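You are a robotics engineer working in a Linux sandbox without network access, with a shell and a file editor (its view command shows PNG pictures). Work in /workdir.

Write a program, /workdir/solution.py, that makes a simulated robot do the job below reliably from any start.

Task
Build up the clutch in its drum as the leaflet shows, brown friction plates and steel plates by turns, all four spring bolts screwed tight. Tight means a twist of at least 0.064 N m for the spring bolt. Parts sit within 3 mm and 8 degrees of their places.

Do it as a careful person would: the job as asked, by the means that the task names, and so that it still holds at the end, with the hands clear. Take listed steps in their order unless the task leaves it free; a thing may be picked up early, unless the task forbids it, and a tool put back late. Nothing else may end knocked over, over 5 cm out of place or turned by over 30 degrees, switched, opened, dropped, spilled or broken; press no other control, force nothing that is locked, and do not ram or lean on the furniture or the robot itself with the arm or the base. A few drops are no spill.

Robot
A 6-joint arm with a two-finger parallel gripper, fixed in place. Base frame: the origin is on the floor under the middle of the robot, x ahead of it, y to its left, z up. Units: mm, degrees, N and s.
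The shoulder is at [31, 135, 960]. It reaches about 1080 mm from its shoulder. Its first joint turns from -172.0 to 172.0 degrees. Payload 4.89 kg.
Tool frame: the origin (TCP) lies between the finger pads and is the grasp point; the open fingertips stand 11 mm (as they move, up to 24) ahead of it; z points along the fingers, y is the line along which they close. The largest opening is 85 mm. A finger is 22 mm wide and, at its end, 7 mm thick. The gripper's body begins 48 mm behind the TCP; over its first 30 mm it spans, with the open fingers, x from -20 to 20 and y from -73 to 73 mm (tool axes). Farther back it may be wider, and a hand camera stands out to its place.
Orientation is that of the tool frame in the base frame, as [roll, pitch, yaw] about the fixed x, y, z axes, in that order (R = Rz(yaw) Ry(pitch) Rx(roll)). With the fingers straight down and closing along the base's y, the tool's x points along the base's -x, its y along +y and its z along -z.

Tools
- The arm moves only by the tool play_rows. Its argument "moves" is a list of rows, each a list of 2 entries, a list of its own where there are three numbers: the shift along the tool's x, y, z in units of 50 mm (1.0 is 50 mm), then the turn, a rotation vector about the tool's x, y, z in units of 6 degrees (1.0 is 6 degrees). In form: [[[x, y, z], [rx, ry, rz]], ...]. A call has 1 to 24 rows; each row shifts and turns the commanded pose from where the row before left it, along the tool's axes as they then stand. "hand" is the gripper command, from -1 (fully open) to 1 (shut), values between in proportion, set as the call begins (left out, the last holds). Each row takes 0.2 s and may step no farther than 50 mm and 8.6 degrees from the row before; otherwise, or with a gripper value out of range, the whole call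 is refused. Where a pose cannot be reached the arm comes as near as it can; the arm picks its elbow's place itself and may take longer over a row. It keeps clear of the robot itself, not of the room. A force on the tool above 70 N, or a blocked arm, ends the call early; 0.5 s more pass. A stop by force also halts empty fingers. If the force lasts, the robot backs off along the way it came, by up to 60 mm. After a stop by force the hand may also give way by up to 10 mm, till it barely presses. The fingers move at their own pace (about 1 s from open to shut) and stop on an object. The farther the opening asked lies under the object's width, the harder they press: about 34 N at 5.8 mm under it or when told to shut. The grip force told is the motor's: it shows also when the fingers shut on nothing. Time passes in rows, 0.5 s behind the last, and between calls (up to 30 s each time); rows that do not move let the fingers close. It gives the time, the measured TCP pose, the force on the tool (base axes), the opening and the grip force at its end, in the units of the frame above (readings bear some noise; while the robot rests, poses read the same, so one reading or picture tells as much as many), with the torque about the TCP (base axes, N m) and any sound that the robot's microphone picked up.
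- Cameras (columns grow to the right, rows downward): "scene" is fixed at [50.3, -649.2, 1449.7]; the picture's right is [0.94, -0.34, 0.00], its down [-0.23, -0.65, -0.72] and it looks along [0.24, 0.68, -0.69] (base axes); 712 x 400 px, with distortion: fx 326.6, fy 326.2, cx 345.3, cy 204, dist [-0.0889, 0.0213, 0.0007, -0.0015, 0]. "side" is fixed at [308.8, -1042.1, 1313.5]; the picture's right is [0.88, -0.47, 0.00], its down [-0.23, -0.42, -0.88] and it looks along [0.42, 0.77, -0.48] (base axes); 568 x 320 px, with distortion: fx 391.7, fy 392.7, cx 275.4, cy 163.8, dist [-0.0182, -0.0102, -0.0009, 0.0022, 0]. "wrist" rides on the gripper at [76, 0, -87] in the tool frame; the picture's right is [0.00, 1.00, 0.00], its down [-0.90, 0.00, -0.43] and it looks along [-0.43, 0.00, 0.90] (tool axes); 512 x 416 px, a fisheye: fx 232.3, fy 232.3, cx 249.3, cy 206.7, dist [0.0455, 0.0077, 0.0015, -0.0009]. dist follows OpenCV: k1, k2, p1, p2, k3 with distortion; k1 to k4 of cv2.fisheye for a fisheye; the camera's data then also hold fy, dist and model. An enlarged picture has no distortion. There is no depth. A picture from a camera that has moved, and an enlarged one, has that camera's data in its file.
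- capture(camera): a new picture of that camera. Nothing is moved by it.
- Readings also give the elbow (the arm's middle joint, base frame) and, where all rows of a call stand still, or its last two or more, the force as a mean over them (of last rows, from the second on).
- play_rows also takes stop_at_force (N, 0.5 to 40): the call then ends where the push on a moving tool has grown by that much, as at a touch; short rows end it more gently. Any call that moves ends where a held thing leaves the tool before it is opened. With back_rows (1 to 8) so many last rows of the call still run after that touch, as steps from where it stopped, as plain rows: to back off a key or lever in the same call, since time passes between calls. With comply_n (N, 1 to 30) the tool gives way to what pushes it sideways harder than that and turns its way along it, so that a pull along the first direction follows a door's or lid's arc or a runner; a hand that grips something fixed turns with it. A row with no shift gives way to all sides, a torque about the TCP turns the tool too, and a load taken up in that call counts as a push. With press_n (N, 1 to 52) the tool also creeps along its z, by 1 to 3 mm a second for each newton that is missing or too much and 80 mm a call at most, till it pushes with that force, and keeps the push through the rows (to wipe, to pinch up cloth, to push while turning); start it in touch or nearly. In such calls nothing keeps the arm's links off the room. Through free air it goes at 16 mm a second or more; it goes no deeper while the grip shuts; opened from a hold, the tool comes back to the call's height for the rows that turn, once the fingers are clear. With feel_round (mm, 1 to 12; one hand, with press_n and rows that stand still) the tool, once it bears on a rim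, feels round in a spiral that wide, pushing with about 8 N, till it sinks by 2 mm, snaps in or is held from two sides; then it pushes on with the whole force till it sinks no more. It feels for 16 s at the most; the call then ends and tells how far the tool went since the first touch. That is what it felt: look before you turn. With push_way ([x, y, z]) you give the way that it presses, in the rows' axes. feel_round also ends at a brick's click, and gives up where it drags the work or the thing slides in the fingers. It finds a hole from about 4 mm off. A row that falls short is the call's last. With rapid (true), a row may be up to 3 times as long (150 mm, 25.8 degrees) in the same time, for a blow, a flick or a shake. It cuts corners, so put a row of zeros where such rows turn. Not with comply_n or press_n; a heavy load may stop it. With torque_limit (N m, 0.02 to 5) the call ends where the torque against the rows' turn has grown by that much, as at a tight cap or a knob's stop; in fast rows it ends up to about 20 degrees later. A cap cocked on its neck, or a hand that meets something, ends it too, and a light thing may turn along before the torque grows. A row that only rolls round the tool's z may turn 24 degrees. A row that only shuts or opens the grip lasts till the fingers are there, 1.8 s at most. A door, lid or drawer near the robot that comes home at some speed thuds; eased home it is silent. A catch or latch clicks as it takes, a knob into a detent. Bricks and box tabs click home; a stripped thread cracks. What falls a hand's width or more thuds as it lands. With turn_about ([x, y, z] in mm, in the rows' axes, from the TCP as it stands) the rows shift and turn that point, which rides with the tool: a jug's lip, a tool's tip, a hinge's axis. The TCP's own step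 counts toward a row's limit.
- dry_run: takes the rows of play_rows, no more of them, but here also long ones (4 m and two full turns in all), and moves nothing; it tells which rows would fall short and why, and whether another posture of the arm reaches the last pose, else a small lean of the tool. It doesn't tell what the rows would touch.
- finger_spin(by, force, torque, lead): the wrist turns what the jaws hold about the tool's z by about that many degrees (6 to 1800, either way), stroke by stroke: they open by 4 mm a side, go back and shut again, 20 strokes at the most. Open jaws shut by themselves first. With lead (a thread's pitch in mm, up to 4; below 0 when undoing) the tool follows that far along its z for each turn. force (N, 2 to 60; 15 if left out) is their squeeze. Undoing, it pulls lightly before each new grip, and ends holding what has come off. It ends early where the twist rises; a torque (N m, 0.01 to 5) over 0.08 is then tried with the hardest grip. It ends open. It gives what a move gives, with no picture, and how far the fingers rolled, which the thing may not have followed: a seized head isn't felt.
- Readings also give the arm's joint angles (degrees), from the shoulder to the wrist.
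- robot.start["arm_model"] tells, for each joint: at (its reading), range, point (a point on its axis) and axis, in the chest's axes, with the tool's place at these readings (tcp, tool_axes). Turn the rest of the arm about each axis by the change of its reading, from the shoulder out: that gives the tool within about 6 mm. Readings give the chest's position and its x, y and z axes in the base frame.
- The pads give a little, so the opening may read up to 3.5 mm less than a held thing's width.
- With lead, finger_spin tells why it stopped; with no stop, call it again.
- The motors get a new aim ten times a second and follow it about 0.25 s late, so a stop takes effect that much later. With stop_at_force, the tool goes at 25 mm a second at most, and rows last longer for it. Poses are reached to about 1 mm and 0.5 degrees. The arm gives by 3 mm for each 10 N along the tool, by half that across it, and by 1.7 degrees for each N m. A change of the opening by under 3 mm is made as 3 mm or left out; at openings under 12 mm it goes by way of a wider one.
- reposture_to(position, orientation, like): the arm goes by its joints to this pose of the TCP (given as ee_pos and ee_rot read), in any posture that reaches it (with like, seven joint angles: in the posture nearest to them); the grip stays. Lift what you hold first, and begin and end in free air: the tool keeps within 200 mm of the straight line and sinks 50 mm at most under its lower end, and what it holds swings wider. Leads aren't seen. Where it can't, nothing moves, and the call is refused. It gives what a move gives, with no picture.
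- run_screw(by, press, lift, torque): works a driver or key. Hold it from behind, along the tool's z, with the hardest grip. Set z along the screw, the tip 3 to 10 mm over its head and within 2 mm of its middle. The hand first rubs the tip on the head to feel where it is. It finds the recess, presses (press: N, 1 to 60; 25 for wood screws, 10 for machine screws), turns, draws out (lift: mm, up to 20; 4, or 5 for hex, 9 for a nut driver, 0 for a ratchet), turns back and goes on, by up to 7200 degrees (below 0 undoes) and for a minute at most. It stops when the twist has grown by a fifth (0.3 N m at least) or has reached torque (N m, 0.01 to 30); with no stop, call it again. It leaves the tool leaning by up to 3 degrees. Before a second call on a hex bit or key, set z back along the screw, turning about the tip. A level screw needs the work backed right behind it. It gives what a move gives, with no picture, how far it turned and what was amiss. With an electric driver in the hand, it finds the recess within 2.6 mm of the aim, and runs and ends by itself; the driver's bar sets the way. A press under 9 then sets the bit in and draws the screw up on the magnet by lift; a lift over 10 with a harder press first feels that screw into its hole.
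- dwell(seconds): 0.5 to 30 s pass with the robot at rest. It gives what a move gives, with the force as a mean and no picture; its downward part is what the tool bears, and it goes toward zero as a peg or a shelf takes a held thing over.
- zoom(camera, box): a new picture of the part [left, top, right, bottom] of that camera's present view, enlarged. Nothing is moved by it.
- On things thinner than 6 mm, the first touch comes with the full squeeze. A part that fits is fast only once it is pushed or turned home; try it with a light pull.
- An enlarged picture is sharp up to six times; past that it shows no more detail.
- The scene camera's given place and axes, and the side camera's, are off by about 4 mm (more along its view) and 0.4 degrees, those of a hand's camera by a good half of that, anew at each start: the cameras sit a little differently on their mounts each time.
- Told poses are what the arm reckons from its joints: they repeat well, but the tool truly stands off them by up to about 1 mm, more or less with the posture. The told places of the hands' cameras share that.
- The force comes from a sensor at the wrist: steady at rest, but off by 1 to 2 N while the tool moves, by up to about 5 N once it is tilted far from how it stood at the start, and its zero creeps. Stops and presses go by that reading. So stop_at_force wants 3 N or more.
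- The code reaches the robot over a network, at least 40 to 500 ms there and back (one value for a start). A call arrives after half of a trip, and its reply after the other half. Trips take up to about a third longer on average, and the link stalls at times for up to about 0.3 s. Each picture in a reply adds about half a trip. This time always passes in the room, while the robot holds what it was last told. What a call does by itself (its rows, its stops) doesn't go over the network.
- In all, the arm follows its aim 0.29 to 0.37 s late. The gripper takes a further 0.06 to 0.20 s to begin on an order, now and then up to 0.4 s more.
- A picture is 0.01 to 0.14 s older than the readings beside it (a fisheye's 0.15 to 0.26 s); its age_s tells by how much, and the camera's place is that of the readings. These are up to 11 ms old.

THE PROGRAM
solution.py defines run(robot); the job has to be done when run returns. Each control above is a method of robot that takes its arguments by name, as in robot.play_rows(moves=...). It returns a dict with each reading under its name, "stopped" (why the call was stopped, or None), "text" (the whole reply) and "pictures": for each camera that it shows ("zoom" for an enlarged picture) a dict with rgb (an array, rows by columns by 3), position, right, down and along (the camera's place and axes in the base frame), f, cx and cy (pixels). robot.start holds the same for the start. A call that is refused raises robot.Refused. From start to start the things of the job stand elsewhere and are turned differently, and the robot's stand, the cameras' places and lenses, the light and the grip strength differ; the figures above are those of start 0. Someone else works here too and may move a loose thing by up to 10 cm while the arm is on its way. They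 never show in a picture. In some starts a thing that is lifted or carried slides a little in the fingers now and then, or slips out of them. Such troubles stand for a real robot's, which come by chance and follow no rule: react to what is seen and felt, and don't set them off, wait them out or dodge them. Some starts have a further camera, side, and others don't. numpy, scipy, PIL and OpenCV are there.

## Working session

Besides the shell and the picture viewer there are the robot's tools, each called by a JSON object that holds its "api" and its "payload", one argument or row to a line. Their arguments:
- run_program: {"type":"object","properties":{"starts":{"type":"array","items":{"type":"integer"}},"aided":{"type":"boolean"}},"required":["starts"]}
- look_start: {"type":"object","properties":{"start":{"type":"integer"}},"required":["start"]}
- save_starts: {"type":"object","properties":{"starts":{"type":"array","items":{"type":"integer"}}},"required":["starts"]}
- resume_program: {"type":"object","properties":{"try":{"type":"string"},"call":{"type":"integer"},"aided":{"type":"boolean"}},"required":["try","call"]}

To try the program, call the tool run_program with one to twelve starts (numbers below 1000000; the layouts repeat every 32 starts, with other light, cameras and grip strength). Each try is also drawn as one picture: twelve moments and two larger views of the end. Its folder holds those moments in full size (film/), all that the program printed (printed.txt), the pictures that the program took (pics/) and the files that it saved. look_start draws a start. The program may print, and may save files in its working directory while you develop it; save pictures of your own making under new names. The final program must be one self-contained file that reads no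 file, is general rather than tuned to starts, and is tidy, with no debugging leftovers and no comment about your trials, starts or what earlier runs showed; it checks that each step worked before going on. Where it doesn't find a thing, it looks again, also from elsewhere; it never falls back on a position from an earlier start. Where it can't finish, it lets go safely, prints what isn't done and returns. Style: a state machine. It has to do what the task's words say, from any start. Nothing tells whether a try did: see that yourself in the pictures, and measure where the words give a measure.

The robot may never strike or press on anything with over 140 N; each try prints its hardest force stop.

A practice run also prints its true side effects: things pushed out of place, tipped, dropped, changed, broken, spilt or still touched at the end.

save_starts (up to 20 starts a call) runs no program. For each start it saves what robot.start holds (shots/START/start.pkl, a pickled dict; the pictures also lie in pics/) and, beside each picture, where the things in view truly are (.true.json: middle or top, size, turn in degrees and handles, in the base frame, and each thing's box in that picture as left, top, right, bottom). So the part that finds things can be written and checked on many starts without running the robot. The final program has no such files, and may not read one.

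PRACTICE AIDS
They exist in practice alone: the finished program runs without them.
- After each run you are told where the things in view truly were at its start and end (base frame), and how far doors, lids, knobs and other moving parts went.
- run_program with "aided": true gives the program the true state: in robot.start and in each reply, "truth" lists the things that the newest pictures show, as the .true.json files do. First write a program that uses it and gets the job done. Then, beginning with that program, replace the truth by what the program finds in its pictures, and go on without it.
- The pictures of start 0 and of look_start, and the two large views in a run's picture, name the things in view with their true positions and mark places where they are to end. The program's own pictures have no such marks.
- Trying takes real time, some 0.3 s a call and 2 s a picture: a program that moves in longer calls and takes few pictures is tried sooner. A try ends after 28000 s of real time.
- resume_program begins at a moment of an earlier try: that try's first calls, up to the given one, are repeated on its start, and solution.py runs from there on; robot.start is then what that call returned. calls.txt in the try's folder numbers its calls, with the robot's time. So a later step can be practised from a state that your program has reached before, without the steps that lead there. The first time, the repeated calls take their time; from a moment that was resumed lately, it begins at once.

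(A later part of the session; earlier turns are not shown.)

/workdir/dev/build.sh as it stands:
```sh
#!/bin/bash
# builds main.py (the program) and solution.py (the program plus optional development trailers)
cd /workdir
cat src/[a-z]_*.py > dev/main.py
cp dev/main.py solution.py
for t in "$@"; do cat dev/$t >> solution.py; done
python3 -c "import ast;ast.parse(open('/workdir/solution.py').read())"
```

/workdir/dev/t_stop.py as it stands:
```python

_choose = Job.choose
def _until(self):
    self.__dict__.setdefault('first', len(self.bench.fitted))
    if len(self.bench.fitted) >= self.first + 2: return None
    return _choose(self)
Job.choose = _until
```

```bash
cd /workdir && sed -n 301,622p src/g_job.py
```

```text
        floor = max([bench.top + DRUM_FLOOR] + [thing.pose.p[2] + 4 for thing in bench.fitted if thing.shape not in SMALL])
        views = self.look_into_drum(floor, 90, 100)
        places = np.vstack([at_height(bench.drum.pose.p, floor + rise) + shape.middle + grid(63 if shape in SMALL else 30, 3).reshape(-1, 3)
                            for rise in range(-3, 40, 7)])
        for thing in bench.known(shape) * (shape in SMALL):
            places = places[np.linalg.norm(places - thing.middle, axis=1) > 16]
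        pose, share = best_fit(shape, resting_turns(shape), places, views, 3.0, [4, 4, 6, 15, 15, 15], self.clutch)
        log('on clutch', Thing(shape, pose), share)
        if share > FOUND[shape] + 0.1 and pose(shape.middle)[2] > floor:
            bench.loose.append(Thing(shape, pose))

    # -- states: fetching a part

    def choose(self):
        """Picks the part that is easiest to take for the next step, or else what has to be moved first."""
        bench = self.bench
        if len(bench.fitted) == len(ORDER):
            return self.finish
        self.count_try(f'the {self.step.name} could not be fitted')
        parts = [thing for thing in bench.loose if thing.shape is self.step]
        free = [part for part in parts if not bench.lying_on(part)]
        blocking = [thing for part in parts for thing in bench.lying_on(part) if not bench.lying_on(thing)]
        if not parts and self.step not in self.clues and self.step in (FRICTION, STEEL):
            blocking = [thing for thing in bench.loose if thing.shape is PRESSURE and thing not in self.shifted]
        neighbours = [thing for part in free for thing in bench.near(part.middle, 45, part) if thing in bench.loose]
        for things, aside, least in ((free, False, 0.8), (blocking, True, 0.8), (free, True, 0.8), (neighbours, True, 0.8),
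                                     (parts, False, -1.5), (parts + blocking, True, -1.5)):
            plans = [(*self.plan(thing, aside, least), thing) for thing in things]
            cost, self.grip, self.part = min(plans, key=lambda plan: plan[0], default=(np.inf, None, None))
            if self.grip:
                self.aside = aside
                if not parts:
                    self.clues[self.step] = [self.part.middle]
                log('choose', self.part, aside, cost)
                return self.locate
        if parts:
            raise GiveUp(f'there is no room to grip the {self.step.name}')
        self.wanted = self.step
        return self.search

    def plan(self, part, aside, least):
        """The best grip on a part, with its cost; a spring may be taken by either end."""
        plans = []
        for part.pose in [part.pose] + [part.pose @ Pose(UP * SPRING_LENGTH, turn([180, 0, 0]))] * (part.shape is SPRING):
            plans.append((*plan_grip(self.arm, self.bench, part, not aside, least, self.tried), part.pose))
        cost, grip, part.pose = min(plans, key=lambda plan: plan[0])
        return cost, grip

    def locate(self):
        """Measures the chosen part from close by, the last time from where the hand sets out for it."""
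        bench, part = self.bench, self.part
        shape, tool = part.shape, part.pose @ self.grip.tool
        self.arm.set_hand(max(self.grip.entry, 60))
        radius = shape.radius + 14
        views = []
        if shape in (SPRING, BOLT):
            yaw = self.yaw_of(tool)
            views.append(self.view_from(self.pointing_at(part.middle, 90, yaw - np.copysign(100, yaw)), part.middle, radius))
        views.append(self.view_from(self.arm.drawn_in(tool.shifted(-70 * tool.axis)), part.middle, radius))
        others = bench.in_front(part.middle, part)
        spread = [2, 2, 2, 6, 6, 8] if shape in (SPRING, BOLT) else [2, 2, 2, 2, 2, 3]
        pose, share = fit(shape, part.pose, views, spread, 3.0, others)
        log('locate', Thing(shape, pose), pose(shape.middle) - part.middle, share)
        if share < FOUND[shape] + 0.15:
            pose, share = max((pose, share), identify(shape, part.middle, views, resting_turns(shape), 9, 8, others), key=lambda found: found[1])
            log('again', Thing(shape, pose), share)
        if share < FOUND[shape]:
            bench.loose.remove(part)
            return self.lose_sight_of(part.middle)
        part.pose = at_rest(shape, pose)
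        _, self.grip = self.plan(part, self.aside, -1.5)
        if not self.grip or (bench.lying_on(part) and self.tries < TRIES / 2):
            return self.choose
        return self.grasp

    def grasp(self):
        arm, part, grip = self.arm, self.part, self.grip
        tool = part.pose @ grip.tool
        log('grasp', 'lean', between(-tool.axis, UP), 'entry', grip.entry, 'cost', grip.cost, 'flush' * grip.flush)
        self.tried.append(tool)
        arm.set_hand(grip.entry)
        way_in = arm.drawn_in(tool.shifted(-70 * tool.axis))
        if np.linalg.norm(arm.aim.p - way_in.p) > 12 or np.linalg.norm(arm.aim.R - way_in.R) > 0.3:
            self.travel(way_in)
        stopped = (arm.move(way_in, tool.shifted(-36 * tool.axis), settle=True)
                   or arm.feel_to(tool.raised(3.5 * grip.flush), -18 * tool.axis, 5))
        short = (tool.p - arm.pose.p) @ tool.axis
        log('down', stopped, short, arm.pose.p - tool.p)
        if stopped and short > 2.0 + 3.5 * grip.flush:
            arm.move(way_in)
            return self.choose
        if grip.flush:
            arm.move(tool.raised(-4), step=1, stop_at_force=3)
            arm.move(arm.aim.raised(-2.5 if grip.inside else -1.0))
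            log('flush', arm.pose.p - tool.p, turn_vector(arm.pose.R @ tool.R.T) @ tool.R, arm.force, np.array(arm.reading['ft_torque']) * 10)
        arm.set_hand(grip.hold)
        log('gripped', arm.opening, arm.reading['grasp_force'])
        if not grip.inside and not arm.pinches(grip.width):
            arm.set_hand(grip.entry)
            arm.move(way_in)
            return self.choose
        self.in_hand = grip.centred(arm.pose.inv @ part.pose)
        self.bench.loose.remove(part)
        if part.shape is HUB and part.pose.p[2] < self.bench.top + 3:
            self.bare_top.append(at_height(part.pose.p, self.bench.top))
        arm.move(arm.aim.raised(22), step=8)
        return self.dropped if arm.lost_load else self.put_aside if self.aside else self.carry

    def dropped(self):
        """The part has left the hand: just now if the hand felt it go, else anywhere since it was taken."""
        arm, source = self.arm, self.part.middle
        log('dropped', arm.reading['stopped'], arm.pose)
        here = (arm.pose @ self.in_hand)(self.part.shape.middle)
        places = [here] if arm.lost_load or apart(here, source) < 60 else [source, (source + here) / 2, here]
        self.in_hand = None
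        arm.rest()
        arm.set_hand(self.grip.release)
        arm.move(arm.drawn_in(arm.aim.raised(40)))
        return self.lose_sight_of(*places)

    def measure_held(self, view, others=()):
        """Measures the part in the hand, where it may have slid; tells whether it is there."""
        shape, slender = self.part.shape, self.part.shape in (SPRING, BOLT)
        guess, axes = view.tool @ self.in_hand, view.tool.R
        spread = {SPRING: [0.7, 0.4, 0.7, 0.5, 2, 0.5], BOLT: [0.7, 0.4, 0.7, 0.2, 0.2 if self.part.pose.tilt < 1 else 2, 4]}.get(shape, [2, 1, 2, 2, 3, 3])
        pose, share = fit(shape, guess, [view], spread, 1.5 if slender else 3.0, others, axes)
        log('held', shape, (pose(shape.middle) - guess(shape.middle)) @ axes, turn_vector(pose.R @ guess.R.T) @ axes, share)
        least = FOUND[shape] - 0.1 * slender
        if share < least + 0.05:
            shifts = grid(9, 1.5).reshape(-1, 3) @ axes[:, [0, 2, 1]].T
            places = guess(shape.middle) + shifts[np.hypot(*shifts[:, :2].T) < (2.2 if slender else np.inf)]
            turns = [turn(angle * axes[:, 1]) @ guess.R for angle in range(-24, 25, 4)]
            slid, better = best_fit(shape, turns, places, [view], 1.5, spread, others, axes)
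            log('slid', (slid(shape.middle) - guess(shape.middle)) @ axes, turn_vector(slid.R @ guess.R.T) @ axes, better)
            if better > (0.85 if shape is SPRING else max(least, share + 0.12)):
                pose, share = slid, better
        if share > least - 0.1 * slender:
            self.in_hand = view.tool.inv @ pose
        return share > least if self.grip.inside else self.arm.pinches(self.grip.width)

    def put_aside(self):
        arm, part = self.arm, self.part
        plans = []
        for cost, p in sorted(self.places_aside(part), key=lambda place: place[0])[:5]:
            extra, seat = plan_release(arm, Surroundings(arm, self.bench, p), self.grip, self.in_hand, self.seats_aside(p))
            plans.append((cost + extra, seat))
        cost, seat = min(plans, key=lambda plan: plan[0], default=(np.inf, None))
        log('aside', cost, seat)
        tool = (seat or part.pose) @ self.in_hand.inv
        if not self.travel(arm.drawn_in(tool.raised(35))):
            return self.dropped
        if arm.move(tool.raised(14)) or not arm.move(tool.raised(-2.5), step=3, stop_at_force=4):
            arm.rest()
        part.pose = arm.pose @ self.in_hand
        self.let_go()
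        self.bench.loose.append(part)
        self.shifted.append(part)
        return self.choose

    def let_go(self):
        arm = self.arm
        arm.set_hand(self.grip.release)
        self.in_hand = None
        arm.move(arm.drawn_in(arm.aim.shifted(-30 * arm.aim.axis)), step=10)

    # -- states: fitting it

    def carry(self):
        """Brings the part over its place in the clutch."""
        surroundings = Surroundings(self.arm, self.bench, self.bench.drum.middle)
        cost, self.seat = plan_release(self.arm, surroundings, self.grip, self.in_hand, self.seats())
        log('carry', cost, self.seat and self.seat.p)
        if not self.seat:
            return self.put_aside
        highest = max(thing.heights.max() for thing in self.clutch)
        over = Pose(at_height(self.seat.p, highest + (16 if self.part.shape in (SPRING, BOLT) else 10)), self.seat.R)
        return self.align if self.travel(over @ self.in_hand.inv) else self.dropped

    def align(self):
        """Measures the held part and its place in one picture, so that the arm's own errors drop out."""
        arm, bench, shape = self.arm, self.bench, self.part.shape
        before = arm.pose @ self.in_hand
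        on_post = shape in (SPRING, BOLT)
        view = self.camera.look(before.p, 34) if on_post else self.camera.look(before.p - UP * 15, 78)
        if not self.measure_held(view, self.clutch):
            return self.dropped
        held = Thing(shape, view.tool @ self.in_hand)
        if np.linalg.norm(held.middle - before(shape.middle)) > 4 or between(held.pose.axis, before.axis) > 6:
            self.count_try(f'the {shape.name} does not stay put in the hand')
            return self.carry
        if on_post:
            guess = level(at_height(self.seat.p, bench.fitted[1].pose.p[2] + POST_TOP))
            pose, share = fit(POST, guess, [view], [1.5, 1.5, 0.1, 0.1, 0.1, 0.1], 2.0, [held])
        else:
            guess = bench.drum.pose
            pose, share = fit(DRUM, guess, [view], [1, 1, 0.3, 0.1, 0.1, 0.2], 1.5, bench.fitted + [held])
        log('place', pose.p - guess.p, share)
        seat = min((seat for _, seat in self.seats()), key=lambda seat: np.linalg.norm(seat.R - self.seat.R) + abs(seat.p[2] - self.seat.p[2]) / 100)
        self.seat = seat.shifted((pose.p - guess.p) * [1, 1, 0] * (share > 0.4))
        return self.insert

    def insert(self):
        """Lowers the part, feeling for the way in if it meets a rim; lets go only once it has entered."""
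        arm, shape = self.arm, self.part.shape
        goal, over = self.seat @ self.in_hand.inv, arm.aim

        def short():
            return arm.pose.p[2] - goal.p[2]
        beyond = {HUB: 1.0, PRESSURE: 1.0, BOLT: 4.0}.get(shape, 0.0)
        stopped = arm.feel_to(goal.raised(-beyond), UP * (over.p[2] - goal.p[2] + beyond - 6), 8)
        log('insert', stopped, short(), arm.pose.p - goal.p, arm.force)
        on_rim = short()
        if on_rim > 1.8 and not arm.lost_load:
            arm.reading = self.robot.play_rows(moves=[STILL] * 2, press_n=8, feel_round=2.5, push_way=(arm.aim.R.T @ -UP).tolist())
            arm.rest()
            log('felt', arm.pose.p - goal.p, arm.force)
            if 1.0 < short() < on_rim - 2:
                arm.move(Pose(at_height(arm.aim.p, goal.p[2]), arm.aim.R), step=2, stop_at_force=10)
                log('felt on', arm.pose.p - goal.p, arm.force)
        entered = abs(short()) < 2.7 if shape is BOLT else short() < (2.5 if shape in (FRICTION, STEEL) else 12)
        if not entered and not arm.lost_load and self.tries < TRIES / 2:
            self.tries += 1
            arm.move(Pose(at_height(arm.aim.p, over.p[2]), arm.aim.R), step=10)
            return self.carry
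        self.let_go()
        return self.verify

    def is_seated(self, pose, final):
        """Whether a part that is seen at a pose lies as it should."""
        shape = self.part.shape
        across, over, tilt = {WASHER: (2.5, 0.65, 5), SPRING: (2.6, 2.5, 8), BOLT: (3.0, 3.0, 12)}.get(shape, (2.8, 1.5, 2))
        if self.tries > TRIES / 3:
            over, tilt = max(over, 2.5), max(tilt, 6)
        off = pose(shape.middle) - final(shape.middle)
        return np.hypot(*off[:2]) < across and -3 < off[2] < over and pose.tilt < tilt

    def verify(self):
        """Checks that the part lies where it belongs."""
        part, shape = self.part, self.part.shape
        final = self.final_pose(shape)
        expected = Pose(final.p + UP * BOLT_REST * (shape is BOLT), self.seat.R)
        views = self.look_into_drum(final.p[2], 52 if shape in (SPRING, BOLT) else 72)
        if shape is BOLT:
            pose, share = identify(BOLT, expected(BOLT.middle), views, UPRIGHT, 3, 5, self.clutch)
        else:
            pose, share = fit(shape, expected, views, [1.5, 1.5, 2, 2, 2, 3], 2.0, self.clutch)
        log('verify', shape, pose(shape.middle) - expected(shape.middle), pose.tilt, wrap(pose.yaw - expected.yaw), share)
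        if share < FOUND[shape] or not self.is_seated(pose, expected):
            other, better = identify(shape, expected(shape.middle) + UP * 20, views, resting_turns(shape), 12, 22, self.clutch)
            log('verify wide', other(shape.middle) - expected(shape.middle), other.tilt, wrap(other.yaw - expected.yaw), better)
            if better > share + 0.05 and other(shape.middle)[2] > expected(shape.middle)[2] - 3:
                pose, share = other, better
        part.pose = pose
        if share < FOUND[shape] - 0.1:
            return self.lose_sight_of(final.p)
        if self.is_seated(pose, expected):
            return self.screw if shape is BOLT else self.accept(level(final.p, pose.yaw), views)
        if shape in (WASHER, FRICTION, STEEL) and apart(pose.p, final.p) < 8 and pose.tilt < 15:
            return self.settle
        self.bench.loose.append(part)
        return self.choose

    def settle(self):
        """Rubs a ring that has caught on a rim to its place, with the fingertips on its face."""
        arm, part = self.arm, self.part
        self.count_try(f'the {part.shape.name} does not go home')
        opening, final = 22 if part.shape is WASHER else FULL_OPENING, self.final_pose(part.shape)
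        twist = wrap(final.yaw - part.pose.yaw, part.shape.period)
        yaw = self.bench.drum.pose.yaw
        touch = Pose(part.pose.p + UP * (part.shape.height + tip_lead(opening)), hand_down(yaw - twist))
        arm.set_hand(opening)
        self.travel(touch.raised(35))
        height = part.pose.p[2] - final.p[2]
        arm.feel_to(touch.raised(-3 - height), UP * (12 + height), 4)
        centre = at_height(final.p, arm.pose.p[2] - 1.0)
        log('settle', arm.pose.p - touch.p, arm.force)
        arm.move(*[Pose(centre + 0.08 * i * heading(50 * i), hand_down(yaw + 2 * np.sin(i / 3))) for i in range(22)], Pose(centre, hand_down(yaw)))
        log('settled', arm.pose.p - touch.p, arm.force)
        arm.move(arm.aim.raised(35), step=10)
        return self.verify

    def screw(self):
        """Turns the bolt in by its head until the twist rises."""
        arm, bolt = self.arm, self.part
        post = self.final_pose(BOLT)
        yaw = arm.outward(post.p) + wrap(bolt.pose.yaw + 30 - arm.outward(post.p), 60)
        tool = Pose(at_height(post.p, bolt.pose.p[2] + FLANGE_TOP + 1.8 + tip_lead(HEAD_WIDTH)), hand_down(yaw))
        arm.set_hand(HEAD_WIDTH + 9)
        self.travel(tool.raised(25))
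        stopped = arm.feel_to(tool, UP * 12, 5)
        log('on head', stopped, arm.pose.p - tool.p)
        for _ in range(4):
            arm.reading = self.robot.finger_spin(by=1200, force=20, torque=TIGHT, lead=THREAD_PITCH)
            log('spin', arm.reading['stopped'], arm.reading['fingers rolled'], arm.pose.p - tool.p)
            if arm.reading['stopped']:
                break
        self.tight = 'torque asked for' in (arm.reading['stopped'] or '')
        arm.rest()
        arm.move(arm.aim.raised(25), step=10)
        return self.inspect

    def inspect(self):
        """A bolt is tight when the twist has risen and its flange is down on the post."""
        post = self.final_pose(BOLT)
        views = self.look_into_drum(post(BOLT.middle)[2], 52)
        pose, share = identify(BOLT, post(BOLT.middle) + UP * 3, views, UPRIGHT, 3, 8, self.clutch)
        log('screwed', pose(BOLT.middle) - post(BOLT.middle), pose.tilt, share)
        seen = share > FOUND[BOLT] - 0.1
        if seen and self.tight and pose(BOLT.middle)[2] - post(BOLT.middle)[2] < SCREWED_DOWN:
            return self.accept(level(post.p, pose.yaw), views)
        self.count_try('a bolt does not get tight')
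        self.part.pose = pose
        return self.screw if seen and apart(pose(BOLT.middle), post.p) < 3 else self.verify

    def finish(self):
        self.travel(self.pointing_at(self.bench.drum.pose([-150, 0, 0]), 300))
        print('The clutch is built up and its four bolts are tight.')


def run(robot):
    job = Job(robot)
    job.work(job.find_drum)
```

```bash
cd /workdir && dev/build.sh t_dev.py t_stop.py && cat dev/odd.py
```

```text
"""prints the unusual lines of the logs"""
import sys,re,glob,numpy as np
def vecs(l): return [np.array(v.split(),float) for v in re.findall(r'\[([-\d. ]+)\]',l)]
for f in sorted(sum([glob.glob(f'/workdir/runs/{a}*/log.txt') for a in sys.argv[1:]],[])):
    out=[]; cur=''
    for l in open(f):
        w=l.split()
        if len(w)<3 or w[0][0]!='#':
            if 'Error' in l or 'GiveUp:' in l: out.append(l.strip()[:150])
            continue
        k=w[2]; v=vecs(l); odd=False
        if k=='choose': cur=w[3][1:]; odd=w[-2]=='True' or float(w[-1])>25
        elif k=='locate': odd=np.linalg.norm(v[1])>3.5 or float(w[-1])<0.6
        elif k=='down': odd=w[3]=='True' or np.linalg.norm(v[0])>1.6
        elif k=='carry': odd=float(w[3])>20
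        elif k=='held': odd=np.linalg.norm(v[0])>(2.6 if w[3] in('steel','friction') else 1.5) or np.linalg.norm(v[1][:2])>2.5 or float(w[-1])<0.5
        elif k=='place': odd=np.linalg.norm(v[0])>1.0 or float(w[-1])<0.45
        elif k=='insert': odd=(w[3]=='True' and float(w[4])>1) or np.linalg.norm(v[0])>2
        elif k=='verify': odd=np.linalg.norm(v[0][:2])>1.6 or abs(v[0][2])>(2.6 if w[3]=='bolt' else 0.9) or float(w[-1])<0.55
        elif k=='screwed': odd=np.linalg.norm(v[0])>1.0 and '-q' not in sys.argv or float(w[-1])<0.6
        elif k=='survey': odd=w[3]!='{}'
        elif k=='on': odd=w[4]=='True' or np.linalg.norm(v[0])>1.5
        elif k=='spin': odd=w[3] not in('None','TWIST')
        elif k=='cpu': out.append(f'END {w[0]} {w[1]} cpu {w[3]}')
        else: odd=k not in('identify','drum','calibrated','touch','grasp','gripped','hub','again')
        if odd: out.append(' '.join([w[0]]+([cur] if k in('down','carry','place','insert') else [])+w[2:])[:125])
    print('==',f.split('/')[-2]); n=int(next((a[2:] for a in sys.argv if a.startswith('-n')),22))
    print('\n'.join(out if len(out)<=n else out[:n-2]+['...']+out[-2:]))
```

{"api": "run_program", "payload": {
  "starts": [224]
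}}

```text
start 224: the program ran to its end; ended at 193 s after 92 calls; force stops 0; side effects: none; picture: runs/030_start224/film.png
truly, at the start (base frame, mm): bronze thrust washer middle [610.0, -236.0, 758.0], turned -90.0 degrees; clutch hub middle [626.0, -127.0, 765.0], turned -94.0 degrees; brown friction plate middle [692.0, 204.0, 759.0], turned -98.0 degrees; steel plate middle [826.0, -452.0, 758.0], turned -85.0 degrees; brown friction plate middle [669.0, 56.0, 759.0], turned -88.0 degrees; steel plate middle [821.0, -602.0, 758.0], turned -71.0 degrees; brown friction plate middle [850.0, 180.0, 759.0], turned -78.0 degrees; steel plate middle [661.0, -597.0, 758.0], turned -57.0 degrees; brown friction plate middle [828.0, 32.0, 759.0], turned -68.0 degrees; pressure plate middle [792.0, -446.0, 769.0], turned 18.0 degrees; blue clutch spring middle [719.0, -252.0, 760.0], turned 173.0 degrees; blue clutch spring middle [759.0, -274.0, 759.0], turned 72.0 degrees; blue clutch spring middle [813.0, -329.0, 751.0], turned 178.0 degrees; blue clutch spring middle [655.0, -326.0, 760.0], turned -90.0 degrees; spring bolt middle [655.0, -236.0, 765.0], turned -90.0 degrees; spring bolt middle [655.0, -281.0, 765.0], turned -90.0 degrees
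truly, at the end (base frame, mm): bronze thrust washer middle [820.0, -215.0, 781.0], turned -70.0 degrees; clutch hub middle [820.0, -215.0, 807.0], turned -176.0 degrees; brown friction plate middle [692.0, 204.0, 759.0], turned -98.0 degrees; steel plate middle [826.0, -452.0, 758.0], turned -85.0 degrees; brown friction plate middle [669.0, 56.0, 759.0], turned -88.0 degrees; steel plate middle [821.0, -602.0, 758.0], turned -71.0 degrees; brown friction plate middle [850.0, 180.0, 759.0], turned -78.0 degrees; steel plate middle [661.0, -597.0, 758.0], turned -57.0 degrees; brown friction plate middle [828.0, 32.0, 759.0], turned -68.0 degrees; pressure plate middle [792.0, -446.0, 769.0], turned 18.0 degrees; blue clutch spring middle [719.0, -252.0, 760.0], turned 173.0 degrees; blue clutch spring middle [759.0, -274.0, 759.0], turned 72.0 degrees; blue clutch spring middle [813.0, -329.0, 751.0], turned 178.0 degrees; blue clutch spring middle [655.0, -326.0, 760.0], turned -90.0 degrees; spring bolt middle [655.0, -236.0, 765.0], turned -90.0 degrees; spring bolt middle [655.0, -281.0, 765.0], turned -90.0 degrees
```

```bash
cd /workdir && dev/build.sh t_dev.py
```

```text
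(no output)
```

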